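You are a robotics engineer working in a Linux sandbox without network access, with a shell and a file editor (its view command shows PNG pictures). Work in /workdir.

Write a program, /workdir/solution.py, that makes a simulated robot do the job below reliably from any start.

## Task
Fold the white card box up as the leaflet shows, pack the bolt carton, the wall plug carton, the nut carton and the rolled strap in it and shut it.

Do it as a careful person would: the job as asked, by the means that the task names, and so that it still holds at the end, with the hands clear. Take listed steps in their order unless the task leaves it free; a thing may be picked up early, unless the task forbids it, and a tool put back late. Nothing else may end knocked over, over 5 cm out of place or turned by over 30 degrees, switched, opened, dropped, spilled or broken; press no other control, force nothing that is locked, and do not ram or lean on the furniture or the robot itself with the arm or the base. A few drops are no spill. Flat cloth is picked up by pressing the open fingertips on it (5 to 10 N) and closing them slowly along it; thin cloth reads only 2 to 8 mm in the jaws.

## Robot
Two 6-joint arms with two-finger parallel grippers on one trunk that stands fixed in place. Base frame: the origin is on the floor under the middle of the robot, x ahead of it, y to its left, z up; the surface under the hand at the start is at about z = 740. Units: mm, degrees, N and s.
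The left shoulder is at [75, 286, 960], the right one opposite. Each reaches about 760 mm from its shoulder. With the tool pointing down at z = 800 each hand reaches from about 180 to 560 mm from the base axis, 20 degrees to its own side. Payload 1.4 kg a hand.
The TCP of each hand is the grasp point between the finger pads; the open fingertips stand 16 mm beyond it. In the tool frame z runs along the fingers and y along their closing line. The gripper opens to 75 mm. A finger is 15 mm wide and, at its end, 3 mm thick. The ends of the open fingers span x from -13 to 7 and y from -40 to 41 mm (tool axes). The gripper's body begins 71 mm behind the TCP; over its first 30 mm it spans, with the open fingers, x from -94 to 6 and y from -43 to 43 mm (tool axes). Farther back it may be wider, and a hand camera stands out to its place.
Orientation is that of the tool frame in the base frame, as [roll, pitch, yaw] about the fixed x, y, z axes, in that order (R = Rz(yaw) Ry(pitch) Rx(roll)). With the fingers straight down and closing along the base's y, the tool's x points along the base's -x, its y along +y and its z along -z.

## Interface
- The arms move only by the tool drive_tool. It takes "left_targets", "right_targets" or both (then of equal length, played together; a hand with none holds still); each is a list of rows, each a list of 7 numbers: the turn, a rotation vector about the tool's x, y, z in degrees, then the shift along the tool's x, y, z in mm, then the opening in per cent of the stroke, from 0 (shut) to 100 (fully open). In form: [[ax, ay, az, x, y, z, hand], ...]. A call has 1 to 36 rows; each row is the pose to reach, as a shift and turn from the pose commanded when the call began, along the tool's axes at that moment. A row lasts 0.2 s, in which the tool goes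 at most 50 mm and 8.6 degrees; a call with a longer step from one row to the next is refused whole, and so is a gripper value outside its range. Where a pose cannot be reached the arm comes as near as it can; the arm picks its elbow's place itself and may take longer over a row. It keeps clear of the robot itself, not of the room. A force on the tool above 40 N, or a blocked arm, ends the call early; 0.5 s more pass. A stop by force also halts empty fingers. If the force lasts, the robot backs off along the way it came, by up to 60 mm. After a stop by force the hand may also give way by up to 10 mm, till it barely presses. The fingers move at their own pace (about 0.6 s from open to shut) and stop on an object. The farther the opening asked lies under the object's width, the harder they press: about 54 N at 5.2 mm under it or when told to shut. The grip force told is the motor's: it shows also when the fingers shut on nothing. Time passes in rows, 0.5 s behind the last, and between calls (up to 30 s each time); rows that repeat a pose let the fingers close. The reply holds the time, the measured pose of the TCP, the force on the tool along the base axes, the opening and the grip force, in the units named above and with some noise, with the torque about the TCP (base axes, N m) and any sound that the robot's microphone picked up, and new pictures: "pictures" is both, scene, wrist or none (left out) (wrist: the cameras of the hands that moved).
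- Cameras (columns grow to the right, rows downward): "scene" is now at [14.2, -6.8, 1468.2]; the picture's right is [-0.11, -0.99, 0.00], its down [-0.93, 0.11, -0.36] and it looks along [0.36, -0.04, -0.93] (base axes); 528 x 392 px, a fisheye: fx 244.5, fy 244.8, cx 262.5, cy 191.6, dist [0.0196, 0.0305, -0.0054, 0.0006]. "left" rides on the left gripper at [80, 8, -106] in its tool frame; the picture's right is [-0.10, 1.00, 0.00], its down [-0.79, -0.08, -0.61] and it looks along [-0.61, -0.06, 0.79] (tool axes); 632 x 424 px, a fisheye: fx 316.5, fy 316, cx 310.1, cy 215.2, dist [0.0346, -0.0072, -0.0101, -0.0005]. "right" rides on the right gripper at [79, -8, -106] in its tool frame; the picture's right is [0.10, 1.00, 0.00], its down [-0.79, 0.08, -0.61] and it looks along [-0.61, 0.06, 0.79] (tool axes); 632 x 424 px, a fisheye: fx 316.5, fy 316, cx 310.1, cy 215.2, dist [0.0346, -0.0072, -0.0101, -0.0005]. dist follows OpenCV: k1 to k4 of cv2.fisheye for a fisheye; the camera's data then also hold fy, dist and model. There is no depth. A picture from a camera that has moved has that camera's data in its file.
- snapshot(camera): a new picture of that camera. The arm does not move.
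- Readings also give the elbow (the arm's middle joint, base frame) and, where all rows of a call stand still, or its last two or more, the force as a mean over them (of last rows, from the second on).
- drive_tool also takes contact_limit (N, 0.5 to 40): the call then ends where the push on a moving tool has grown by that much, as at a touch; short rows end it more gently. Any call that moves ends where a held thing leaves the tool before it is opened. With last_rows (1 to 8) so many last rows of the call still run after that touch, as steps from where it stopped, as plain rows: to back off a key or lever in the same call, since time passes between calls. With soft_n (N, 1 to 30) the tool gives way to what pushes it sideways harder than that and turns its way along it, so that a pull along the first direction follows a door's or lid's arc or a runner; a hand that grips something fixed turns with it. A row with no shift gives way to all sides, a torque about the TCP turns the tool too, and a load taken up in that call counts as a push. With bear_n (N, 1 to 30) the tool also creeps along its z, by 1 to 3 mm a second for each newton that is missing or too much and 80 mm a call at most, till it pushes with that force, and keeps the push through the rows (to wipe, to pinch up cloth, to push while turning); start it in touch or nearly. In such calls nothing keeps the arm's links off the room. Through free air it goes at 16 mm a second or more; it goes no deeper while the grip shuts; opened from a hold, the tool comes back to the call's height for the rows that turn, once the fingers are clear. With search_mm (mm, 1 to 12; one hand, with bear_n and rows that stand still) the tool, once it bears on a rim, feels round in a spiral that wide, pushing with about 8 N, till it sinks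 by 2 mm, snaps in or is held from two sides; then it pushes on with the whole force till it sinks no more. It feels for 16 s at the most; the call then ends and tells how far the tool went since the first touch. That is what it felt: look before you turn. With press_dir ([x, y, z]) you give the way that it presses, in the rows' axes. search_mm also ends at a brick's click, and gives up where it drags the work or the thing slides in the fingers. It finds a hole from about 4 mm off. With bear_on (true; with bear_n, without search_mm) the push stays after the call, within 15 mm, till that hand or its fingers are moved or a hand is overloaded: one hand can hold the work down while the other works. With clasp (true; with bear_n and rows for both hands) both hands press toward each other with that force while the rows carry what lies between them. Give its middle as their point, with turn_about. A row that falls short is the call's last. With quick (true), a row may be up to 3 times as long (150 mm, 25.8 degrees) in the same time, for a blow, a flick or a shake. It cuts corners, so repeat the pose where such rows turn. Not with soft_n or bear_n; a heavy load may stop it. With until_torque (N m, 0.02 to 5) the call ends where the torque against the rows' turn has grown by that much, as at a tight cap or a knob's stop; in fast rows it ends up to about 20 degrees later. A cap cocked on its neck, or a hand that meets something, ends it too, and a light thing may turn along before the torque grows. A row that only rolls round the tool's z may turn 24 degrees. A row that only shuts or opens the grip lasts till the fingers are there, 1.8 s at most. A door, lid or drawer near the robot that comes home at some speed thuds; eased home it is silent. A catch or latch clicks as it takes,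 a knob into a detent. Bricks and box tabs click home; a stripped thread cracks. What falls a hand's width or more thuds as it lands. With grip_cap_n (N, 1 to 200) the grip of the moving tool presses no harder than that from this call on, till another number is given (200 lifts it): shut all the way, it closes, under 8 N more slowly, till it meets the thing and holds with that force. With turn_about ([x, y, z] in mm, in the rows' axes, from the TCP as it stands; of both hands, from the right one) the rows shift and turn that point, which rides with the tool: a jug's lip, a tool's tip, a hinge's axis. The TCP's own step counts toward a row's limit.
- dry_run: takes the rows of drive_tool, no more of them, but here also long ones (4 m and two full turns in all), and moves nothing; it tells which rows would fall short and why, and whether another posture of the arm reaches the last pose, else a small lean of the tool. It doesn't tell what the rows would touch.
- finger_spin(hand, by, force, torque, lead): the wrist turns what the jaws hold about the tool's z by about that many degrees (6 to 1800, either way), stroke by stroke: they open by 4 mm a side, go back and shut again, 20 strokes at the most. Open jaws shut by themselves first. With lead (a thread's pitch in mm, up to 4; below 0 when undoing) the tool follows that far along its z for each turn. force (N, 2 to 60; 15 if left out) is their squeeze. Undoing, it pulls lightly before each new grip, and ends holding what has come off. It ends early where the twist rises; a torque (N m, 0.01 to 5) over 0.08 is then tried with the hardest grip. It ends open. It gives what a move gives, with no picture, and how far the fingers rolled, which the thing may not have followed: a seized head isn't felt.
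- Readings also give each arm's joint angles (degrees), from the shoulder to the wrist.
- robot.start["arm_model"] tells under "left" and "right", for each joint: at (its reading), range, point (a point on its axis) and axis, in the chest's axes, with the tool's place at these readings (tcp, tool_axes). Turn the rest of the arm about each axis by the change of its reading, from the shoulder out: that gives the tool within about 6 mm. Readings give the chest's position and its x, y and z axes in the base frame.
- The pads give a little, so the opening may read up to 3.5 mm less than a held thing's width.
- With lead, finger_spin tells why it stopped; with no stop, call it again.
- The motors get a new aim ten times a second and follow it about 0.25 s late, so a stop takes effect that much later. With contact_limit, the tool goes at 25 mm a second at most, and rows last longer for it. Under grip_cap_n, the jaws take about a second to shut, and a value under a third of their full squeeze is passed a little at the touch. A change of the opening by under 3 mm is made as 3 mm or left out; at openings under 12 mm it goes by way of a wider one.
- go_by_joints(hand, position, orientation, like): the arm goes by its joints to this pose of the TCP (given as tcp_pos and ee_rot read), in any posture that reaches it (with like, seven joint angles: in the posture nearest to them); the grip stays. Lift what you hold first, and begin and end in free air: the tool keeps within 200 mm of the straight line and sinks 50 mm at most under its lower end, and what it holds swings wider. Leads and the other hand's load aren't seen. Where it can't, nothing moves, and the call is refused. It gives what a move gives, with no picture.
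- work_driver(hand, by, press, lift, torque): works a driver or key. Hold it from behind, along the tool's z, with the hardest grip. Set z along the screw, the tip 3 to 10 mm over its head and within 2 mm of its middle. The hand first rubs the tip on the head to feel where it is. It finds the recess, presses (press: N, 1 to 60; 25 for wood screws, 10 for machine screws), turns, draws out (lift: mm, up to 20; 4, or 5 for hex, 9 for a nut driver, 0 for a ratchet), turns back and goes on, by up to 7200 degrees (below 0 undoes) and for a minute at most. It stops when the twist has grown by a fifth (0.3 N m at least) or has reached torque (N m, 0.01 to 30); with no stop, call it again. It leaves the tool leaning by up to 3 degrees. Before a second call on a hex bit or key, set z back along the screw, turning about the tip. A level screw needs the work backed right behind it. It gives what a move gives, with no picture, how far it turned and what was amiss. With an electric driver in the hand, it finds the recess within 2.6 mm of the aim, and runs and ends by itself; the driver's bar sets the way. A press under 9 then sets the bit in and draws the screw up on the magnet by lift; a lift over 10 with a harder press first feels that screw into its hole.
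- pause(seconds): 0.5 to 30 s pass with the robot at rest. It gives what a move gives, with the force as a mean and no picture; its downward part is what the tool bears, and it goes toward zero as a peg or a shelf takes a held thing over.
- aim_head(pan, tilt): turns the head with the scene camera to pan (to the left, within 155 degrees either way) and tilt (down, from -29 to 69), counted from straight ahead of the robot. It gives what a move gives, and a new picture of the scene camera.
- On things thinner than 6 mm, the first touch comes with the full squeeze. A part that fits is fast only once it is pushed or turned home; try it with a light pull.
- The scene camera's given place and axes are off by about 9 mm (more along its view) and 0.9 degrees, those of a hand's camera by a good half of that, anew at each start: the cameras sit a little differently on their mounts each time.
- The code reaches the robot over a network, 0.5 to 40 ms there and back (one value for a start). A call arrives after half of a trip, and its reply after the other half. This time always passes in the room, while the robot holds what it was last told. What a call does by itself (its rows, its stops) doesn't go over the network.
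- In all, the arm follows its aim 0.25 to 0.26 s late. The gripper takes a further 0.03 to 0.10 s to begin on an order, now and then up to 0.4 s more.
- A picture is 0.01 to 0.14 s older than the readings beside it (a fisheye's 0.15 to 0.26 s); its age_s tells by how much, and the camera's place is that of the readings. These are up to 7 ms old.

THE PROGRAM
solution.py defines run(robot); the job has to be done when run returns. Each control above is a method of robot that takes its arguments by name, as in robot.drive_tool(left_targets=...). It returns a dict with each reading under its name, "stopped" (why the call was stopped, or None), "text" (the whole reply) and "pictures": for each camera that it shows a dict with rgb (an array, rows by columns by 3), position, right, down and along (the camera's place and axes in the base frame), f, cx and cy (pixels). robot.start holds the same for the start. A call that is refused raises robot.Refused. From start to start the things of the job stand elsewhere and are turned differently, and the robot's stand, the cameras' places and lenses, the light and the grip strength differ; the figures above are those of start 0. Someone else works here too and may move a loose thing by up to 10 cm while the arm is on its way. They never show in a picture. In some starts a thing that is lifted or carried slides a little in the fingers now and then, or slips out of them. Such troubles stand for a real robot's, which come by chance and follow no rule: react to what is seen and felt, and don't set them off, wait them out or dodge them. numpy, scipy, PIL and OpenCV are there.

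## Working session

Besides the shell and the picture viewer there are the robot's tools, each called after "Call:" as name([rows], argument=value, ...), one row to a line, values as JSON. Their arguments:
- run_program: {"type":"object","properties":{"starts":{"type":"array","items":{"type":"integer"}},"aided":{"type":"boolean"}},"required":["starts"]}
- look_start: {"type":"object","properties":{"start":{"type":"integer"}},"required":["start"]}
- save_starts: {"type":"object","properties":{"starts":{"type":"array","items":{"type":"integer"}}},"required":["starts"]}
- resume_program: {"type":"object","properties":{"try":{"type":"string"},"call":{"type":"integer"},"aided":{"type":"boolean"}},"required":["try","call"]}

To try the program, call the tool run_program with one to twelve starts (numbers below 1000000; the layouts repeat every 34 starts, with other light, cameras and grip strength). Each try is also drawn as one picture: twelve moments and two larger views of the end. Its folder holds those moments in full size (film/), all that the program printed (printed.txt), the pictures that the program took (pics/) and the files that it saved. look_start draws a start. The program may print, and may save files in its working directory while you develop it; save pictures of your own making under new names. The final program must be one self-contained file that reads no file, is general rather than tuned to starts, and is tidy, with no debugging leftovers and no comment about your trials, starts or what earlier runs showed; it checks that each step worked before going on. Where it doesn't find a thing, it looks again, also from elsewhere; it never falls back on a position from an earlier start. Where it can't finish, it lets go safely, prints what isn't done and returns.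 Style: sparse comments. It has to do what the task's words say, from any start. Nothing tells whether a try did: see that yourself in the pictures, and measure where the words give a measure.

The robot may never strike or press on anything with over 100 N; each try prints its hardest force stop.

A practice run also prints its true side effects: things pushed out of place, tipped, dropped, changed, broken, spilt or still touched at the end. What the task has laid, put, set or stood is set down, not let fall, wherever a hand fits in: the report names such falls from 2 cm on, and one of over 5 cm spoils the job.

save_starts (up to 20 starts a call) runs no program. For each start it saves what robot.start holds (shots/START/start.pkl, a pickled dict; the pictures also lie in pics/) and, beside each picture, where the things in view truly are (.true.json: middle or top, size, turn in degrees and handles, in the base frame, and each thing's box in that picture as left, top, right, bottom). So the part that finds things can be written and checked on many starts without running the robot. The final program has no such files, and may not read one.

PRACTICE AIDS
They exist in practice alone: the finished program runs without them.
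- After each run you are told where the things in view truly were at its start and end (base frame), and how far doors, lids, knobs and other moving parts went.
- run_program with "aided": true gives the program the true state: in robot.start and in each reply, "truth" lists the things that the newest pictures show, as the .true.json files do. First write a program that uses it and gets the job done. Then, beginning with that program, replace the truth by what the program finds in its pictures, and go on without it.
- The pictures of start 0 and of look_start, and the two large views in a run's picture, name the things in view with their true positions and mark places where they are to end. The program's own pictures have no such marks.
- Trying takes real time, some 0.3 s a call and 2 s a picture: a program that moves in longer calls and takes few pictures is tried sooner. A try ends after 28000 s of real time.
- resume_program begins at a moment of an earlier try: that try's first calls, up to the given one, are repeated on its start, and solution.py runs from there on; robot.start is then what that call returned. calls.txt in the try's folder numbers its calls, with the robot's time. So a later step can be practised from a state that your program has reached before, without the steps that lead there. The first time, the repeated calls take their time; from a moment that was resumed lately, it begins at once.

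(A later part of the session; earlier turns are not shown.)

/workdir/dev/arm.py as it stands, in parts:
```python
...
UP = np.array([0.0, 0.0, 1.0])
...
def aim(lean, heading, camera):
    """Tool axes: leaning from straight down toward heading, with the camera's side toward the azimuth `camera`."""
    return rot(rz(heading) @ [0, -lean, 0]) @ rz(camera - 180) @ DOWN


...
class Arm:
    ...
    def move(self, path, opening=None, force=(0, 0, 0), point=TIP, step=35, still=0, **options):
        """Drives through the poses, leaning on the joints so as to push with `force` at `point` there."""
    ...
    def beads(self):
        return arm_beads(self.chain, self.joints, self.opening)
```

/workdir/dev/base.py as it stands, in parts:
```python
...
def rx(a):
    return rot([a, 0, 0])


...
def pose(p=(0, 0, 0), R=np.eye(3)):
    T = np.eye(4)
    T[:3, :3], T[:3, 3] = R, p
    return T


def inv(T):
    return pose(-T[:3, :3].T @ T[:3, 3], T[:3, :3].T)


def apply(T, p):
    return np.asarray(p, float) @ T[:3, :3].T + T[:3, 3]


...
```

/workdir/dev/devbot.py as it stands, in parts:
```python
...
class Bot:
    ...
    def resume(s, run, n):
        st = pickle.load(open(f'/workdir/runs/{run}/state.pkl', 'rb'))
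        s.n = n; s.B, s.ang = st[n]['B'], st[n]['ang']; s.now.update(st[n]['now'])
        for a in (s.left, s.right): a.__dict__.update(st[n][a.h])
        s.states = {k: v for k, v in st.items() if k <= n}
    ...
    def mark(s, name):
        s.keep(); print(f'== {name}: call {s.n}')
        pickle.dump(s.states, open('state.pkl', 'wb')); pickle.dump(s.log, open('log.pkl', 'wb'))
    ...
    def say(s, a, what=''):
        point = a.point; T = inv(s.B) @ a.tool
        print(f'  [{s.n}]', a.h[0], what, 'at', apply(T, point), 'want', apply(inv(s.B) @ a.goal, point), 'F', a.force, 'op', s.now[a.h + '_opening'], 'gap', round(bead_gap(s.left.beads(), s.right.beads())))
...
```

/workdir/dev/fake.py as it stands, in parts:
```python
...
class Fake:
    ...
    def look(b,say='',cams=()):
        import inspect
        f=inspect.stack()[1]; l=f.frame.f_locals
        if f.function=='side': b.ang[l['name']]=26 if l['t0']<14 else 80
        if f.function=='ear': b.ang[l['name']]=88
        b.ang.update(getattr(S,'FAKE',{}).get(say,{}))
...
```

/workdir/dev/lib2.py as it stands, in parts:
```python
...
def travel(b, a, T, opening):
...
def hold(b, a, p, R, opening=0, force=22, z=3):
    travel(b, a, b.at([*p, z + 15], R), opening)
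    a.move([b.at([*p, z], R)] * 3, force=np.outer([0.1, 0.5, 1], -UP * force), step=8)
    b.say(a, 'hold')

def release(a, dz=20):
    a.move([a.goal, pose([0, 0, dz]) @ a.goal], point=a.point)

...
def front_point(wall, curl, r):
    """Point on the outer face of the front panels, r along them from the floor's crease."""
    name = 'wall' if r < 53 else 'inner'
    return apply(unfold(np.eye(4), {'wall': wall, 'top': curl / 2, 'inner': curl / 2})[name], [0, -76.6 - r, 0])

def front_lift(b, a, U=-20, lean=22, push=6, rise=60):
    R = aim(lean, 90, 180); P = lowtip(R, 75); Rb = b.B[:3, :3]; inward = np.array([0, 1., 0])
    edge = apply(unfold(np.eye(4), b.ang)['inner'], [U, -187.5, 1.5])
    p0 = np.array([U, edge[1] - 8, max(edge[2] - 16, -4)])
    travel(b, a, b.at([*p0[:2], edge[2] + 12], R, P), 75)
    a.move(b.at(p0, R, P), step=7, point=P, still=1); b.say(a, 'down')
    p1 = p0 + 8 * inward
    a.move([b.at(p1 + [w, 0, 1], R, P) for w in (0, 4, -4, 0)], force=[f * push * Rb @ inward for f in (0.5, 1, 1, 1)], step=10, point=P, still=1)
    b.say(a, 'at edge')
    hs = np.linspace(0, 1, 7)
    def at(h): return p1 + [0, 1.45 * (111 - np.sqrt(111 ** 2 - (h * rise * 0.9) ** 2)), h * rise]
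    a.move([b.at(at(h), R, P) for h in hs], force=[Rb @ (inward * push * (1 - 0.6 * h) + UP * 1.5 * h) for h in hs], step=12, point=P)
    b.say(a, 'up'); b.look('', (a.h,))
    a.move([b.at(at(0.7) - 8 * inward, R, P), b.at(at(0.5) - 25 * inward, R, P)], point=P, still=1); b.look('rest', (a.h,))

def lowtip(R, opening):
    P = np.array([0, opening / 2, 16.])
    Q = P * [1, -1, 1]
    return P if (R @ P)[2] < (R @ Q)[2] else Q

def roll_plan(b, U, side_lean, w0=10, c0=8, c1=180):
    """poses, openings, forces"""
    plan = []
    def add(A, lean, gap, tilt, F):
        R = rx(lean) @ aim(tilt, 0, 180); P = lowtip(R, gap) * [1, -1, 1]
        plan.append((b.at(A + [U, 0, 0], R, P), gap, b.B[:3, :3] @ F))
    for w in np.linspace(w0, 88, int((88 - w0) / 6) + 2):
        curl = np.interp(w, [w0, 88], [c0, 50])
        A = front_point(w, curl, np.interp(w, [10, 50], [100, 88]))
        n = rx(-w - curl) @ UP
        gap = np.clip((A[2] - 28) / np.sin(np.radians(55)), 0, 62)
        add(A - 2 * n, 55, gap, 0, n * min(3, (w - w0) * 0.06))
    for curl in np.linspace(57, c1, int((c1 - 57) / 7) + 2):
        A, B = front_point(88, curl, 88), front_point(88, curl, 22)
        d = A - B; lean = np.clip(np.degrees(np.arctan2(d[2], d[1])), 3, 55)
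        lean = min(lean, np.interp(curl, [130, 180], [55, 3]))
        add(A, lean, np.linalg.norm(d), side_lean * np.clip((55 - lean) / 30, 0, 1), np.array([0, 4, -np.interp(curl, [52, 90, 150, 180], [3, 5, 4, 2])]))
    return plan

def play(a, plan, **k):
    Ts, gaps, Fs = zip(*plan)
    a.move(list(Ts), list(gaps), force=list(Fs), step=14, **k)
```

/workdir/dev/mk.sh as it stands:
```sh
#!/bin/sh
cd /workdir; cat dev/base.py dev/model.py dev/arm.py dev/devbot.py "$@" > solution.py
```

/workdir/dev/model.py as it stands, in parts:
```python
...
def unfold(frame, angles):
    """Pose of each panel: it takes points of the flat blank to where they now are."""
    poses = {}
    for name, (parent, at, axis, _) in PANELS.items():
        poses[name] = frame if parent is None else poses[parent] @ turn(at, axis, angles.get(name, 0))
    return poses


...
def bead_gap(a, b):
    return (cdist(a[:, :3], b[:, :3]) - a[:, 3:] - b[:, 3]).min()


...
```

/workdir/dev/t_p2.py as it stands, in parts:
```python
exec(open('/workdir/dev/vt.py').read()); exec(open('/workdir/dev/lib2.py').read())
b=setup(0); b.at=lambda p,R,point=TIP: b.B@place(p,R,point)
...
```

```bash
cd /workdir; cat dev/sight.py; cat dev/fake.py; cat dev/vt.py; cat dev/hsearch.py; cat dev/show.py; cat dev/lg.py
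```

```text
NAMES = list(PANELS)
SLOTS = [np.array([(s * 38, -72), (s * 38, -67), (s * 74, -67), (s * 74, -72)][::s], float) for s in (1, -1)]
CORNER = np.array([-170, -200])


def label_map():
    """Which panel each square millimetre of the flat blank belongs to, -1 for none."""
    labels = np.full((530, 341), -1, np.int32)
    for k, name in enumerate(NAMES):
        cv2.fillPoly(labels, [np.int32((PANELS[name][3] - CORNER) * 16)], k, shift=4)
    return labels


LABELS = label_map()


def label_at(p):
    i = np.clip(np.nan_to_num(p[..., :2] - CORNER).round(), 0, [340, 529]).astype(int)
    return LABELS[i[..., 1], i[..., 0]]


def make_edges(length=16):
    """Short pieces of the blank's cut edges and creases."""
    rows = []
    for k, name in enumerate(NAMES):
        parent, at, axis, outline = PANELS[name]
        for ring in [outline] + SLOTS * (parent is None):
            for a, b in zip(ring, np.roll(ring, -1, 0)):
                size = np.linalg.norm(b - a)
                if size < 9:
                    continue
                t, n = (b - a) / size, int(np.ceil(size / length))
                out = np.array([t[1], -t[0]])
                for s in (np.arange(n) + 0.5) / n:
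                    p = a + t * (1.5 + s * (size - 3))
                    other = label_at(p + 1.6 * out) if ring is outline else -1
                    if other < 0 or NAMES[other] == parent:
                        rows.append([k, other >= 0, *p, CARD / 2, *(t * (size - 3) / n / 2), 0, *out, 0])
    rows = np.array(rows)
    return rows[:, 0].astype(int), rows[:, 1] > 0, rows[:, 2:5], rows[:, 5:8], rows[:, 8:]


EDGE_PANEL, EDGE_CREASE, EDGE_AT, EDGE_HALF, EDGE_OUT = make_edges()


def carried_by(name):
    return [name] + [n for k in NAMES if PANELS[k][0] == name for n in carried_by(k)]


EDGE_ON = {name: np.isin(EDGE_PANEL, [NAMES.index(n) for n in carried_by(name)]) for name in NAMES}


def first_card(eye, points, poses):
    """Distance from the eye to the first panel along the rays to the points."""
    rays = points - eye
    rays /= np.linalg.norm(rays, axis=1)[:, None]
    nearest = np.full(len(points), np.inf)
    for k, T in enumerate(poses):
        e, d = (eye - T[:3, 3]) @ T[:3, :3], rays @ T[:3, :3]
        t = (CARD / 2 - e[2]) / (d[:, 2] + 1e-9)
        hit = (t > 0) & (t < nearest) & (label_at(e + t[:, None] * d) == k)
        nearest[hit] = t[hit]
    return nearest


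class View(Camera):
    """A picture made ready for finding the card's edges in it."""

    def __init__(self, pic):
        super().__init__(pic)
        self.read = self.T
        self.grey = cv2.GaussianBlur(self.rgb[..., 2].astype(np.float32), (0, 0), 0.7) + 12

    def mask(self, balls):
        """Notes where the robot hides the view."""
        hidden = np.zeros(self.grey.shape, np.uint8)
        q = apply(inv(self.T), balls[:, :3])
        far = np.linalg.norm(q, axis=1)
        keep = (far > 1.1 * balls[:, 3]) & (q[:, 2] > 0.15 * far)
        for (u, v), r in zip(self.pixel(q[keep]), np.arcsin(balls[keep, 3] / far[keep]) * self.f[0]):
            cv2.circle(hidden, (int(u), int(v)), int(1.1 * r + 2), 1, -1)
        rgb = self.rgb.astype(int)
        dark = (rgb.max(2) < 0.42 * np.percentile(rgb.max(2), 92)) & (rgb[..., 0] < 1.3 * rgb[..., 2] + 6)
        dark = cv2.dilate(cv2.morphologyEx(dark.astype(np.uint8), cv2.MORPH_OPEN, np.ones((7, 7))), np.ones((5, 5)))
        near = cv2.dilate(hidden, np.ones((31, 31)))
        v, u = np.indices(hidden.shape)
        rim = np.hypot(u - self.c[0], v - self.c[1]) > RIM * self.f[0]
        self.hidden = (hidden | (dark & near) | rim).astype(np.float32)

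    def edges(self, frame, angles, among=None):
        """The pieces of edge that should show: index, place, pixel, half length and normal in pixels, and
        whether the card should be the brighter side."""
        poses = np.array(list(unfold(frame, angles).values()))
        i = np.arange(len(EDGE_AT)) if among is None else np.flatnonzero(among)
        bend = np.array([angles.get(n, 0) for n in NAMES])[EDGE_PANEL[i]]
        i = i[~EDGE_CREASE[i] | (bend > 40)]
        R, eye, crease = poses[EDGE_PANEL[i], :3, :3], self.T[:3, 3], EDGE_CREASE[i]
        p, half, out = (np.einsum('nij,nj->ni', R, x[i]) for x in (EDGE_AT, EDGE_HALF, EDGE_OUT))
        p += poses[EDGE_PANEL[i], :3, 3]
        sight = eye - p
        far = np.linalg.norm(sight, axis=1)
        across = np.cross(half, sight)
        across *= (np.sign((across * out).sum(1)) / (np.linalg.norm(across, axis=1) + 1e-9))[:, None]
        open_beyond = np.isinf(first_card(eye, p + across * (3 + far / 150)[:, None], poses))
        face = R[:, :, 2] * np.sign((R[:, :, 2] * sight).sum(1))[:, None]
        p = p + CARD / 2 * np.where(crease[:, None], across, face)
        clear = first_card(eye, p, poses) > far - 5
        uv = self.project(p)
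        t = self.project(p + half) - uv
        size = np.linalg.norm(t, axis=1)
        normal = t[:, ::-1] * [1, -1] / (size[:, None] + 1e-9)
        normal *= np.sign(((self.project(p + across) - uv) * normal).sum(1))[:, None]
        sure = open_beyond | ((out * sight).sum(1) > 0.25 * far)
        ok = clear & (open_beyond | ~crease) & (size > 0.8) & (self.sample(self.hidden, uv, 1) < 0.5)
        return [x[ok] for x in (i, p, uv, t, normal, sure)]

    @staticmethod
    def sample(image, uv, outside):
        return map_coordinates(image, [uv[..., 1], uv[..., 0]], order=1, cval=outside)

    def contrast(self, uv, t, normal, sure, reach):
        """Offsets along the normals and the step in brightness at each."""
        s = np.arange(-reach - 1, reach + 1.01, 0.5)
        q = uv[:, None, None] + s[:, None, None] * normal[:, None, None] + np.linspace(-1, 1, 7)[:, None] * t[:, None, None]
        level = self.sample(self.grey, q, 1).mean(2)
        step = (level[:, :-4] - level[:, 4:]) / np.maximum(level[:, :-4], level[:, 4:])
        hidden = self.sample(self.hidden, q[:, :, ::3], 1).max(2) > 0.1
        return s[2:-2], np.where(sure[:, None], step, np.abs(step)) * ~(hidden[:, :-4] | hidden[:, 4:])


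RIM = 1.09
FAINT = 0.045


class Belief:
    """Where the box is, how it is folded, and how far off the arms' readings and the cameras' mounts are."""

    def __init__(self):
        spreads = {'box': [1, 1, 1], 'bench': [3], 'head': [5, 5, 7, 0.7, 0.7, 0.7]}
        for h in HANDS:
            spreads.update({h + ' zero': [1, 1, 1, 1.8, 1.8, 2.5], h + ' slack': [1] * 6,
                            h + ' mount': [3, 3, 4, 0.4, 0.4, 0.4]})
        spreads.update({name: [0.3] for name in NAMES[1:]})
        ends = np.cumsum([len(s) for s in spreads.values()])
        self.index = {k: np.arange(e - len(s), e) for (k, s), e in zip(spreads.items(), ends)}
        self.x = np.zeros(ends[-1])
        self.P = np.diag(np.concatenate(list(spreads.values())) ** 2.0)
        self['bench'] = 740

    def __getitem__(self, key):
        x = self.x[self.index[key]]
        return x if len(x) > 1 else x[0]

    def __setitem__(self, key, value):
        self.x[self.index[key]] = value

    def spread(self, key):
        return np.sqrt(np.diag(self.P)[self.index[key]]).max()

    def reset(self, key, value, spread):
        i = self.index[key]
        self.x[i], self.P[i], self.P[:, i] = value, 0, 0
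        self.P[i, i] = np.square(spread)

    def loosen(self, key, spread):
        i = self.index[key]
        self.P[i, i] += np.square(spread)

    @property
    def frame(self):
        x, y, yaw = self['box']
        return pose([x, y, self['bench']], rz(yaw))

    @property
    def angles(self):
        return {name: self[name] for name in NAMES[1:]}

    def aim_view(self, view, arm):
        """Puts the view's camera where it is believed to be. Gives the motions that its unknowns stand for."""
        T, moves, key = view.read, [], 'head'
        if arm:
            key, q = arm.h + ' mount', arm.joints
            true, pts, axes = arm.chain.fk(q + self[arm.h + ' zero'] + self[arm.h + ' slack'])
            T = true @ inv(arm.chain.fk(q)[0]) @ T
            moves = [(i, p, a) for k in (' zero', ' slack') for i, p, a in zip(self.index[arm.h + k], pts, axes)]
        view.T = T = T @ pose(self[key][:3], rot(self[key][3:]))
        return moves + [(i, p, a) for i, p, a in zip(self.index[key], [None] * 3 + [T[:3, 3]] * 3, [*T[:3, :3].T] * 2)]

    def slopes(self, view, moves, i, p, normal):
        """How far each piece of edge moves in the picture with each unknown."""
        uv = view.project(p)
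        g = np.stack([((view.project(p + 0.1 * e) - uv) * normal).sum(1) * 10 for e in np.eye(3)], 1)

        def slope(at, axis):
            return g @ axis if at is None else np.radians((np.cross(axis, p - at) * g).sum(1))
        J = np.zeros((len(p), len(self.x)))
        for k, at, axis in moves:
            J[:, k] = -slope(at, axis)
        J[:, self.index['box']] = np.c_[g[:, :2], slope(self.frame[:3, 3], np.eye(3)[2])]
        J[:, self.index['bench']] = g[:, 2:]
        for name, T in list(unfold(self.frame, self.angles).items())[1:]:
            _, at, axis, _ = PANELS[name]
            J[:, self.index[name][0]] = EDGE_ON[name][i] * slope(apply(T, at), T[:3, :3] @ axis)
        return J

    def fit(self, views, rounds=(40, 25, 14, 8, 5, 3, 2.5), skip=()):
        """Fits the model's edges to the pictures. Gives the number of edges found and of those looked for."""
        x0, weight, P = self.x.copy(), np.linalg.inv(self.P), self.P
        among = ~np.any([EDGE_ON[n] for n in skip] + [EDGE_CREASE & False], 0)
        for widest in rounds:
            J, miss, noise, looked = [], [], [], 0
            for view, arm in views:
                moves = self.aim_view(view, arm)
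                i, p, uv, t, normal, sure = view.edges(self.frame, self.angles, among)
                slopes = self.slopes(view, moves, i, p, normal)
                reach = np.clip(2.5 * np.sqrt(((slopes @ self.P) * slopes).sum(1)), 2.5, widest)
                s, step = view.contrast(uv, t, normal, sure, np.ceil(widest))
                peak = (step >= np.roll(step, 1, 1)) & (step >= np.roll(step, -1, 1)) & (step > FAINT)
                peak[:, [0, -1]] = False
                k = (peak * np.sqrt(np.clip(step, 0, 0.5)) * np.maximum(0, 1 - (s / reach[:, None]) ** 2 * 0.6)
                     * (np.abs(s) <= reach[:, None])).argmax(1)
                n = np.flatnonzero(k > 0)
                a, b, c = (step[n, k[n] + d] for d in (-1, 0, 1))
                J.append(slopes[n])
                miss.append(s[k[n]] + 0.25 * (a - c) / (a - 2 * b + c - 1e-9))
                noise.append(np.hypot(np.maximum(0.5, reach[n] / 5), 150 / np.linalg.norm(p[n] - view.T[:3, 3], axis=1))
                             * np.clip(0.15 / b, 1, 2))
                looked += sure.sum()
            J, miss, noise = np.vstack(J), np.concatenate(miss), np.concatenate(noise)
            dx = np.zeros(len(x0))
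            for soft in (16, 4, 1.5, 1, 1):
                w = 1 / (noise ** 2 + (miss - J @ dx) ** 2 / soft)
                P = np.linalg.inv(weight + (J.T * w) @ J)
                dx = P @ (J.T @ (w * miss) - weight @ (self.x - x0))
            self.x = self.x + dx
        for view, arm in views:
            self.aim_view(view, arm)
        self.P = (P + P.T) / 2
        return int((np.abs(miss - J @ dx) < 1.5 * noise).sum()), int(looked)

    def scan(self, views, name, angles, slack=1.5):
        """How well the pictures show the panel at each of the angles."""
        scores = np.zeros(len(angles))
        for view, _ in views:
            for k, angle in enumerate(angles):
                i, _, uv, t, normal, sure = view.edges(self.frame, {**self.angles, name: angle}, EDGE_ON[name] & ~EDGE_CREASE)
                step = np.clip(view.contrast(uv, t, normal, sure, slack)[1].max(1), 0, 0.2) / 0.2
                scores[k] += ((step - np.where(sure, 0.35, 0.15)) * np.minimum(np.linalg.norm(t, axis=1) / 6, 1)).sum()
        return scores
"""Kinematic stand-in for the robot, to check reach offline."""
import sys,pickle,os,numpy as np
sys.path.insert(0,'/workdir')
import solution as S
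from scipy.spatial.transform import Rotation as Rot
class Fake:
    class Refused(Exception): pass
    def __init__(s,n=0):
        s.start=pickle.load(open(f'/workdir/shots/{n}/start.pkl','rb')); s.r=dict(s.start); s.r['text']=''; s.r['pictures']={}; s.r['stopped']=None
        s.ch={h:S.Chain(s.start,h) for h in S.HANDS}; s.q={h:s.ch[h].at for h in S.HANDS}; s.cmd={h:S.read_pose(s.r,h) for h in S.HANDS}
        s.r['truth']=[dict(name='white card box',centre=[400,245,741],yaw=0,tilt=0)]
    def drive_tool(s,**k):
        for h in S.HANDS:
            rows=k.get(h+'_targets')
            if not rows: continue
            assert len(rows)<=36,len(rows)
            A=s.cmd[h]
            for w in rows:
                T=A@S.pose(w[3:6],S.rot(w[:3])); s.q[h],e=s.ch[h].ik(T,s.q[h])
            s.cmd[h]=T; s.r=dict(s.r)
            s.r[h+'_tcp_pos']=T[:3,3]; s.r[h+'_ee_rot']=Rot.from_matrix(T[:3,:3]).as_euler('xyz',degrees=True); s.r[h+'_joint angles']=np.insert(s.q[h],2,0)
        return s.r
    def __getattr__(s,n): return lambda **k:s.r
if __name__=='__main__':
    os.makedirs('/tmp/fk',exist_ok=True); os.chdir('/tmp/fk')
    F=Fake(); old=S.Bot.resume
    def res(b,run,n):
        old(b,run,n)
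        for a in (b.left,b.right): F.cmd[a.h]=a.cmd; F.q[a.h]=a.readings
        F.r.update(b.now); F.r['pictures']={}
        F.r['truth']=[dict(name='white card box',centre=[*b.B[:2,3],741],yaw=np.degrees(np.arctan2(b.B[1,0],b.B[0,0])),tilt=0)]
    S.Bot.resume=res
    oldlook=S.Bot.look
    def look(b,say='',cams=()):
        import inspect
        f=inspect.stack()[1]; l=f.frame.f_locals
        if f.function=='side': b.ang[l['name']]=26 if l['t0']<14 else 80
        if f.function=='ear': b.ang[l['name']]=88
        b.ang.update(getattr(S,'FAKE',{}).get(say,{}))
    S.Bot.look=look
    if len(sys.argv)<2: S.Bot.say=lambda *a,**k:None
    S.run(F)
"""offline vision tests"""
import sys,pickle,glob,time,numpy as np
src=''.join(open(f'/workdir/dev/{f}.py').read() for f in ('base','model','arm','sight'))
exec(src)
np.set_printoptions(suppress=True,linewidth=190,precision=1)
SHORT = {'left side': 'near side', 'right side': 'far side', 'left front ear': 'near front ear', 'right front ear': 'far front ear', 'left back ear': 'near back ear', 'right back ear': 'far back ear', 'front wall': 'wall', 'wall top': 'top', 'inner wall': 'inner', 'back wall': 'back', 'lid': 'lid', 'lid flap': 'flap', 'left lid wing': 'near wing', 'right lid wing': 'far wing'}
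class B0: pass
def setup(start=0):
    b=B0(); b.now=pickle.load(open(f'/workdir/shots/{start}/start.pkl','rb')); b.left,b.right=Arm(b,'left'),Arm(b,'right'); return b
def truth(now):
    ang={SHORT[t['name'][15:]]:t['now'] for t in now.get('truth',[]) if 'now' in t and t['name'][15:] in SHORT}
    box=[t for t in now.get('truth',[]) if t['name']=='white card box']
    return (box[0]['centre'][:2]+[box[0]['yaw']] if box else None),ang
def make_view(b,bel,cam,pic):
    v=View(pic); arm=None if cam=='scene' else getattr(b,cam)
    bel.aim_view(v,arm); balls=[]
    for a in (b.left,b.right):
        s=arm_beads(a.chain,a.joints+bel[a.h+' zero']+bel[a.h+' slack']*(a is arm),b.now[a.h+'_opening'])
        if a is arm: s=s[np.linalg.norm(s[:,:3]-v.T[:3,3],axis=1)>60]
        else: s[:,3]+=4
        balls.append(s)
    v.mask(np.vstack(balls)); return v,arm
def draw(v,bel,K=1.0,flip=True):
    im=v.rgb[...,::-1].copy(); im[v.hidden>0]=im[v.hidden>0]*[1,0.7,1]
    im=cv2.resize(im,None,fx=K,fy=K,interpolation=cv2.INTER_AREA if K<1 else cv2.INTER_CUBIC)
    i,p,uv,t,n,sure=v.edges(bel.frame,bel.angles); s,st=v.contrast(uv,t,n,sure,1.5)
    for a,d,su,g in zip(uv,t,sure,st.max(1)):
        col=((0,200,0) if su else (255,160,0)) if g>FAINT else ((0,0,255) if su else (0,160,255))
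        cv2.line(im,tuple(np.int32(((a-d*.6+.5)*K-.5)*16)),tuple(np.int32(((a+d*.6+.5)*K-.5)*16)),col,1,cv2.LINE_AA,4)
    return np.ascontiguousarray(im[::-1,::-1]) if flip else im
def montage(ims,w=3):
    H,W=max(i.shape[0] for i in ims),max(i.shape[1] for i in ims)
    ims=[np.pad(i,((0,H-i.shape[0]),(0,W-i.shape[1]),(0,0))) for i in ims]; w=min(w,len(ims))
    while len(ims)%w: ims.append(ims[0]*0)
    cv2.imwrite('/workdir/pics/m.png',np.vstack([np.hstack(ims[i:i+w]) for i in range(0,len(ims),w)]))
"""search a holder pose"""
exec(open('/workdir/dev/vt.py').read())
b=setup(0)
def worker(h,Ts,ops):
    a=getattr(b,h); out=[]
    for T,o in zip(Ts,ops):
        q=a.solve(T); assert q is not None,T
        out.append(arm_beads(a.chain,q,o))
    return np.vstack(out)
def search(h,cases,lo,hi,score_extra=lambda x:0,n=1500,seed=0,z=3):
    a=getattr(b,h); rng=np.random.default_rng(seed); lo,hi=np.array(lo,float),np.array(hi,float)
    def f(x):
        R=aim(*x[2:]); s=[]
        for B,W,angs in cases:
            q=a.solve(B@place([x[0],x[1],z],R))
            if q is None: return -99,None
            balls=arm_beads(a.chain,q,0); up=balls[balls[:,2]>740+z+14]
            card=min(g for ang in angs for k,g in card_gaps(balls if 0 else up,unfold(B,ang)).items())
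            card2=min([g for ang in angs for k,g in card_gaps(balls,unfold(B,ang)).items() if unfold(B,ang)[k][2,2]<0.99 or unfold(B,ang)[k][2,3]>745]+[99])
            s.append([bead_gap(balls,W),card2*2,(q[2]-30)*2.5,min((q-a.chain.lo).min(),(a.chain.hi-q).min())*4,((up[:,2]-up[:,3]).min()-740-z)*5])
        s=np.min(s,0); return s.min()+0.02*np.minimum(s,60).mean()+score_extra(x),s
    best=[(-99,None,None)]
    for i in range(n):
        x=rng.uniform(lo,hi) if i<n//4 or best[0][1] is None else np.clip(best[0][1]+rng.normal(0,1,5)*(hi-lo)*rng.choice([.03,.1,.2]),lo,hi)
        v,s=f(x)
        if v>best[0][0]: best[0]=(v,x,s)
    print(best[0][1].round(),best[0][2].round())
"""show.py RUN scale n1 n2 ... : pictures of a try by call number (a-b for ranges)"""
import sys,glob,cv2,pickle,numpy as np
run=sorted(glob.glob(f'/workdir/runs/{sys.argv[1]}*'))[0]
sc=float(sys.argv[2]); L=pickle.load(open(run+'/log.pkl','rb'))
ims=[]
for a in sys.argv[3:]:
  only=a[-1] if a[-1] in 'lrs' else ''
  r=[int(x) for x in a.rstrip('lrs').split('-')]
  for l in L:
    if r[0]<=l['n']<=r[-1]:
      for c,p in l['now']['pictures'].items():
        if only and c[0]!=only: continue
        im=p['rgb'][...,::-1]
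        im=im[::-1,::-1] if c!='scene' else cv2.resize(im[30:206,110:374],(632,424),interpolation=cv2.INTER_CUBIC)
        im=cv2.resize(np.ascontiguousarray(im),None,fx=sc,fy=sc,interpolation=cv2.INTER_AREA); cv2.putText(im,f"{l['n']} {c}",(3,14),0,0.5,(0,0,255),1); ims.append(im)
w=max(1,int(1600/ims[0].shape[1])); w=min(w,len(ims))
while len(ims)%w: ims.append(ims[0]*0)
cv2.imwrite('/workdir/pics/m.png',np.vstack([np.hstack(ims[i:i+w]) for i in range(0,len(ims),w)]))
"""lg.py RUN a b : joints, forces by call"""
import sys,glob,pickle,numpy as np
np.set_printoptions(suppress=True,linewidth=190,precision=1)
run=sorted(glob.glob(f'/workdir/runs/{sys.argv[1]}*'))[0]
for l in pickle.load(open(run+'/log.pkl','rb')):
    if int(sys.argv[2])<=l['n']<=int(sys.argv[3]) and l['name']=='drive_tool':
        for h in ('left','right'):
            if h+'_targets' in l['args']:
                q=np.delete(l['now'][h+'_joint angles'],2)
                print(l['n'],h[0],len(l['args'][h+'_targets']),'t',l['now']['clock'],'q',q,'aim-q',l['aimed'][h]-q,'F',l['now'][h+'_wrist_force'],'M',l['now'][h+'_wrist_torque'],l['now'][h+'_opening'],l['now'][h+'_grasp_force'])
                if len(sys.argv)>4: print(l['now']['text'][:int(sys.argv[4])])
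```

View /workdir/start0/pics/000_scene.png

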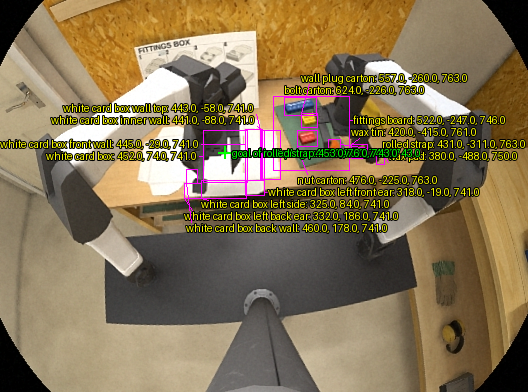

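```bash
cd /workdir; ls; ls runs; ls runs/026_start0; ls pics; cat runs/026_start0/printed.txt | tail -40
```

```text
dev
geo.py
mont.py
pics
runs
shots
solution.py
start0
tab.py
003_start1
004_start0
005_start0
006_start0
007_start0
008_start0
008_start10
009_start0
010_start0
011_start0
012_start0
013_start0
014_start0
015_start0
016_start0
017_start0
018_start0
019_start0
020_start0
021_start0
022_start0
023_start0
024_start0
025_start0
026_start0
027_start0
calls.txt
film
film.png
log.pkl
pics
printed.txt
solution.py
state.pkl
m.png
  [67] r hold at [   9.5 -168.     7.4] want [  10. -174.    3.] F [-1.  -5.7 24.2] op 0.0 gap 243
  [68] look held ([399.0, 247.0, 741.0], -1.0, 0) fbe=-1 ffe=-1 fs=72
ear 1 1 3
  [71] l pinched at [105.1 119.1  29.1] want [108.2 118.   33.3] F [-4.  -1.1  2.2] op 2.0 gap 238
  [73] l over at [81.5 38.5 34.7] want [82.8 33.6 33.9] F [-3.1  3.2  0.4] op 2.0 gap 171
  [74] look  ([399.0, 247.0, 745.0], -1.0, 1) fbe=152 inner=1 fs=86 back=-1 ffe=-1
  [78] look rest ([399.0, 247.0, 742.0], -1.0, 0) fbe=87 fs=72 ffe=-1
ear 1 -1 10
  [81] l pinched at [ 105.5 -118.2   31.6] want [ 108.1 -118.    33.3] F [ 3.5 -0.1  0.1] op 2.0 gap 41
  [83] l over at [ 79.6 -30.1  36.4] want [ 82.8 -33.6  33.9] F [-3.5  1.2 -0.6] op 2.0 gap 106
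  [84] look  ([400.0, 247.0, 744.0], -1.0, 0) inner=1 ffe=152 fs=85 top=1 wall=-2 fbe=87 back=-1 ns=74
  [88] look rest ([400.0, 247.0, 742.0], -1.0, 0) ffe=89 fs=73 fbe=87 ns=74
ear -1 1 20
  [91] l pinched at [-111.1  104.1   30.6] want [-107.2  106.    33.5] F [-0.9  2.8  3. ] op 2.0 gap 233
  [93] l over at [-93.7  50.2  34.5] want [-88.4  44.2  33.5] F [-0.5  2.1 -1.6] op 2.0 gap 175
  [94] look  ([400.0, 247.0, 743.0], -1.0, 1) nbe=152 ns=86 wall=1 back=-1 ffe=89 fbe=87
  [98] look rest ([400.0, 247.0, 742.0], -1.0, 0) nbe=89 wall=-1 ns=74 ffe=89 fbe=87
ear -1 -1 30
  [101] l pinched at [-109.4 -103.7   31.9] want [-107.1 -106.    33.5] F [-0.3 -1.3  0.8] op 2.0 gap 37
  [103] l over at [-91.3 -44.6  33. ] want [-88.4 -44.2  33.5] F [ 0.5  0.3 -1.7] op 2.0 gap 105
  [104] look  ([400.0, 248.0, 743.0], -1.0, 0) nfe=151 inner=1 ns=86 wall=-2 nbe=89 ffe=89 fs=73 fbe=87
  [108] look rest ([400.0, 248.0, 742.0], -1.0, 0) nfe=88 wall=-1 ns=74 ffe=89 nbe=89 fs=73 fbe=87
== ears: call 108
  [112] l hold at [ 5.3 28.6  2.7] want [10. 30.  3.] F [-0.3  1.9 27.7] op 0.0 gap 196
  [113] look held ([400.0, 248.0, 741.0], -1.0, 0) fbe=64 nbe=89 fs=74 ns=74 ffe=89 nfe=88
== held: call 113
  [115] r down at [ -23.4 -197.3   -1.7] want [ -20.  -195.5   -4. ] F [-1.1 -1.7  9.6] op 74.8 gap 154
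  [116] r at edge at [ -22.6 -189.1   -1.6] want [ -20.  -187.5   -3. ] F [-2.7 -6.7  1.1] op 75.0 gap 146
  [117] r up at [ -16.4 -160.7   59. ] want [ -20.  -167.2   56. ] F [-2.1 -2.3  0.1] op 75.0 gap 124
  [118] look  ([400.0, 247.0, 741.0], -1.0, 0) fbe=63 nbe=89 nfe=88 fs=74 ns=74 ffe=89
  [120] look rest ([400.0, 247.0, 741.0], -1.0, 0) fbe=63 nbe=89 fs=74 ns=74 nfe=88 ffe=89
  [122] look lifted ([400.0, 247.0, 741.0], -1.0, 0) fbe=63 nbe=89 fs=74 ns=74 nfe=88 ffe=89
== lifted: call 122
```

```bash
cd /workdir; ls runs/026_start0/film runs/026_start0/pics | head -60; python3 dev/show.py 026 0.8 108 113 118 122
```

```text
runs/026_start0/film:
00_0s.png
01_14s.png
02_33s.png
03_47s.png
04_66s.png
05_79s.png
06_99s.png
07_116s.png
08_144s.png
09_164s.png
10_236s.png
11_258s.png

runs/026_start0/pics:
083_left.json
083_left.png
091_left.json
091_left.png
096_left.json
096_left.png
105_left.json
105_left.png
109_left.json
109_left.png
118_left.json
118_left.png
122_left.json
122_left.png
130_left.json
130_left.png
134_left.json
134_left.png
140_right.json
140_right.png
145_right.json
145_right.png
147_right.json
147_right.png
148_right.json
148_right.png
149_left.json
149_left.png
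```

View /workdir/pics/m.png

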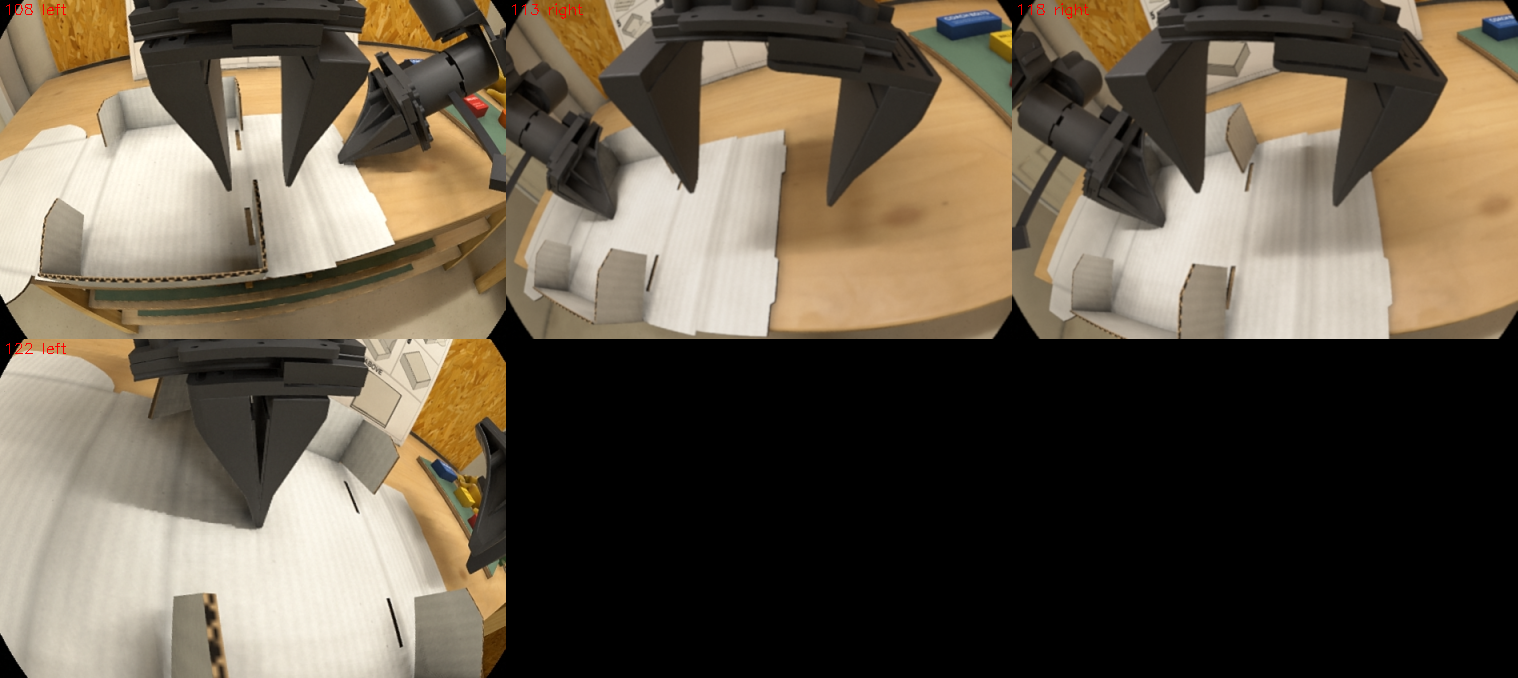

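```bash
cd /workdir; cat dev/t_lay.py; python3 dev/t_lay.py
```

```text
import json,glob,numpy as np,pickle
out={}
for n in range(34):
    th={}
    for f in glob.glob(f'shots/{n}/pics/*.true.json'):
        for t in json.load(open(f))['things']: th[t['name']]=t
    out[n]=th
    b=th.get('white card box')
    if b is None:
        print(n,'no box',list(th)); continue
    bd=th.get('fittings board'); w=th.get('wax tin')
    c=np.array(b['centre'][:2]); a=np.radians(b['yaw']); R=np.array([[np.cos(a),-np.sin(a)],[np.sin(a),np.cos(a)]])
    s=''
    if bd:
        a2=np.radians(bd['yaw']); R2=np.array([[np.cos(a2),-np.sin(a2)],[np.sin(a2),np.cos(a2)]])
        cs=np.array([[sx*95,sy*140] for sx in(-1,1) for sy in(-1,1)])@R2.T+bd['centre'][:2]
        cb=(cs-c)@R; k=np.argsort(-cb[:,1])[:2]
        s=f"board {bd['centre'][:2]} {bd['yaw']:.0f} corners(box) {cb[k].round().astype(int).tolist()}"
    print(n,c.astype(int),int(b['yaw']),'edge',w and int(w['centre'][0]-110),'dL',int(np.hypot(c[0]-60,c[1]-300)),'dR',int(np.hypot(c[0]-60,c[1]+300)),s)
pickle.dump(out,open('dev/layouts.pkl','wb'))
0 [452  74] -4 edge 310 dL 452 dR 541 board [522.0, -247.0] -79 corners(box) [[203, -187], [-68, -260]]
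1 [439 238] 1 edge 310 dL 384 dR 658 board [524.0, -89.0] -106 corners(box) [[-27, -197], [241, -279]]
2 [378 232] 1 edge None dL 325 dR 619 
3 [450 240] 4 edge 260 dL 394 dR 666 board [552.0, -86.0] 107 corners(box) [[194, -208], [-79, -271]]
4 [415 117] 2 edge 260 dL 399 dR 547 board [451.0, -235.0] -107 corners(box) [[-78, -218], [187, -309]]
5 [474  98] 15 edge 310 dL 460 dR 574 
6 [445  88] -9 edge 310 dL 439 dR 546 board [525.0, -218.0] -100 corners(box) [[-11, -192], [269, -197]]
7 [402 169] -14 edge None dL 366 dR 580 board [431.0, -146.0] -93 corners(box) [[224, -179], [-51, -232]]
8 [430 139] 2 edge 310 dL 403 dR 574 
9 [438 267] 6 edge 260 dL 379 dR 681 
10 [343 126] 8 edge 210 dL 332 dR 511 board [397.0, -167.0] -82 corners(box) [[-127, -203], [153, -203]]
11 [474 171] 0 edge 310 dL 433 dR 627 board [497.0, -173.0] -74 corners(box) [[131, -214], [-138, -291]]
12 [428 228] 10 edge 260 dL 374 dR 643 
13 [405 223] 1 edge 260 dL 353 dR 626 
14 [433 188] -3 edge 260 dL 389 dR 614 board [490.0, -138.0] 90 corners(box) [[209, -220], [-71, -235]]
15 [404 123] -14 edge 260 dL 386 dR 545 
16 [516  -6] 20 edge 360 dL 549 dR 542 board [594.0, -288.0] -77 corners(box) [[-151, -180], [127, -214]]
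17 [378 173] 0 edge 260 dL 342 dR 569 board [454.0, -201.0] -97 corners(box) [[-51, -263], [227, -297]]
18 [462 156] 19 edge 310 dL 427 dR 607 
19 [483  52] -6 edge 310 dL 490 dR 550 
20 [447 211] -4 edge None dL 397 dR 641 
21 [335 207] -1 edge 210 dL 290 dR 576 
22 [442 207] -7 edge 260 dL 393 dR 634 
23 [379 165] -2 edge None dL 346 dR 563 
24 [392 106] 4 edge 210 dL 384 dR 524 
25 [475 208] 3 edge 310 dL 425 dR 655 
26 [474 213] 7 edge 310 dL 423 dR 659 board [516.0, -79.0] -76 corners(box) [[133, -184], [-144, -218]]
27 [509  89] 15 edge 360 dL 496 dR 594 
28 [488 113] 12 edge None dL 467 dR 594 
29 [470  57] 13 edge 310 dL 476 dR 543 board [509.0, -281.0] -89 corners(box) [[-155, -216], [119, -274]]
30 [336 129] 0 edge 210 dL 324 dR 510 board [384.0, -187.0] -98 corners(box) [[-77, -202], [200, -241]]
31 [496 131] -3 edge 310 dL 467 dR 613 board [473.0, -172.0] 76 corners(box) [[-126, -184], [148, -237]]
32 [397 108] 3 edge 210 dL 387 dR 529 board [505.0, -248.0] 90 corners(box) [[-46, -259], [234, -274]]
33 [450 274] -16 edge 310 dL 390 dR 693 
```

```bash
cd /workdir; python3 - <<'E'
import re
s=open('dev/lib2.py').read()
a=s.index('def front_lift'); b=s.index('def lowtip')
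new='''def front_lift(b, a, U=-20, lean=16, push=8, rise=70):
    R = aim(lean, 90, 180); P = lowtip(R, 75); Rb = b.B[:3, :3]; inward = np.array([0, 1., 0])
    edge = apply(unfold(np.eye(4), b.ang)['inner'], [U, -187.5, 1.5])
    p0 = np.array([U, edge[1] - 7, max(edge[2] - 16, -5)])
    travel(b, a, b.at([*p0[:2], edge[2] + 12], R, P), 75)
    a.move(b.at(p0, R, P), step=9, point=P, still=1); b.say(a, 'down')
    p1 = p0 + 7 * inward
    a.move([b.at(p1, R, P)] * 2, force=[f * push * Rb @ inward for f in (0.5, 1)], step=10, point=P, still=2)
    b.say(a, 'at edge')
    def at(h): return np.array([U, p1[1] + 1.25 * (111 - np.sqrt(111 ** 2 - h ** 2)), h])
    hs = np.arange(14, rise + 1, 7.)
    a.move([b.at(at(h), R, P) for h in hs], force=[Rb @ (inward * push * (1 - 0.4 * h / rise) + UP * 1.5 * h / rise) for h in hs], step=7, point=P, still=5)
    b.say(a, 'up'); b.look('up', (a.h,))
    a.move([b.at(at(0.7 * rise) - 8 * inward, R, P), b.at(at(0.5 * rise) - 25 * inward, R, P)], point=P, still=1); b.look('lifted', (a.h,))

'''
s=s[:a]+new+s[b:]
a=s.index('def roll_plan'); b=s.index('def play')
new='''def roll_plan(b, U, side_lean, w0=10, c0=8, c1=180, end_lean=3):
    """poses, openings, forces"""
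    plan = []
    def add(A, lean, gap, tilt, F):
        R = rx(lean) @ aim(tilt, 0, 180); P = lowtip(R, gap) * [1, -1, 1]
        plan.append((b.at(A + [U, 0, 0], R, P), gap, b.B[:3, :3] @ F))
    for w in np.linspace(w0, 88, int((88 - w0) / 6) + 2):
        curl = np.interp(w, [w0, 88], [c0, 50])
        A = front_point(w, curl, np.interp(w, [10, 50], [100, 88]))
        n = rx(-w - curl) @ UP
        gap = np.clip((A[2] - 28) / np.sin(np.radians(55)), 0, 62)
        add(A - 2 * n, 55, gap, 0, n * min(3, (w - w0) * 0.06))
    for curl in np.linspace(57, c1, int((c1 - 57) / 7) + 2):
        A = front_point(88, curl, 88)
        lean = np.interp(curl, [110, c1], [55, end_lean])
        gap = (A[1] + 78.5) / np.cos(np.radians(lean))
        gap = min(gap, (A[2] - 14) / np.sin(np.radians(lean)), 75)
        add(A, lean, gap, side_lean * np.clip((55 - lean) / 30, 0, 1), np.array([0, 4, -np.interp(curl, [52, 90, 150, 180], [3, 5, 4, 2])]))
    return plan

'''
s=s[:a]+new+s[b:]
open('dev/lib2.py','w').write(s)
E
cat > dev/exp15.py <<'E'
FAKE = {'lifted': {'wall': 14, 'top': 5, 'inner': 5}, 'up': {'wall': 35, 'top': 12, 'inner': 12}}
def run(robot):
    b = Bot(robot); L, Rt = b.left, b.right
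    b.resume('026_start0', 108)
    release(Rt); travel(b, Rt, b.at([-20, -200, 60], aim(16, 90, 180)), 75)
    hold(b, L, [-15, 22], aim(22, -90, 180), 0, 20); b.look('held', ('right',)); b.mark('held')
    front_lift(b, Rt); b.mark('lifted')
    w0, c0 = b.ang['wall'], b.ang['top'] + b.ang['inner']
    plan = roll_plan(b, -20, 0, w0, c0, 145, 35)
    T0 = plan[0][0]
    travel(b, Rt, pose(b.B[:3, :3] @ [0, -25, 3]) @ T0, 0)
    for i in range(0, len(plan), 4):
        play(Rt, plan[i:i + 4], still=1)
        T = inv(b.B) @ Rt.tool; g = b.now['right_opening']
        print(i, 'tips', apply(T, [0, g / 2, 16]), apply(T, [0, -g / 2, 16]), 'F', Rt.force, 'op', g, plan[i:i + 4][-1][1], 'gap', bead_gap(L.beads(), Rt.beads()).round())
        b.look('', ('right',))
    b.look('', ('left',))
    b.mark('curled')
E
dev/mk.sh dev/lib2.py dev/exp15.py; python3 dev/fake.py
```

```text
== held: call 112
== lifted: call 117
0 tips [ -17.9 -159.3   47. ] [ -17.9 -159.3   47. ] F [ 0.3 -2.9 22.2] op 0.0 37.12755103183221 gap 173.0
4 tips [ -19.8 -131.    52.9] [ -19.8 -131.    52.9] F [ 0.3 -2.9 22.2] op 0.0 61.84693814448399 gap 136.0
8 tips [-20.2 -93.2  56.4] [-20.2 -93.2  56.4] F [ 0.3 -2.9 22.2] op 0.0 62.0 gap 97.0
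12 tips [-18.8 -62.7  49.4] [-18.8 -62.7  49.4] F [ 0.3 -2.9 22.2] op 0.0 48.14144983794152 gap 73.0
16 tips [-19.2 -61.9  28.6] [-19.2 -61.9  28.6] F [ 0.3 -2.9 22.2] op 0.0 57.39397094099429 gap 74.0
20 tips [-19.7 -60.4  26.6] [-19.7 -60.4  26.6] F [ 0.3 -2.9 22.2] op 0.0 42.910747032576225 gap 79.0
24 tips [-21.  -65.6  20.1] [-21.  -65.6  20.1] F [ 0.3 -2.9 22.2] op 0.0 30.025369840475957 gap 86.0
== curled: call 125
```

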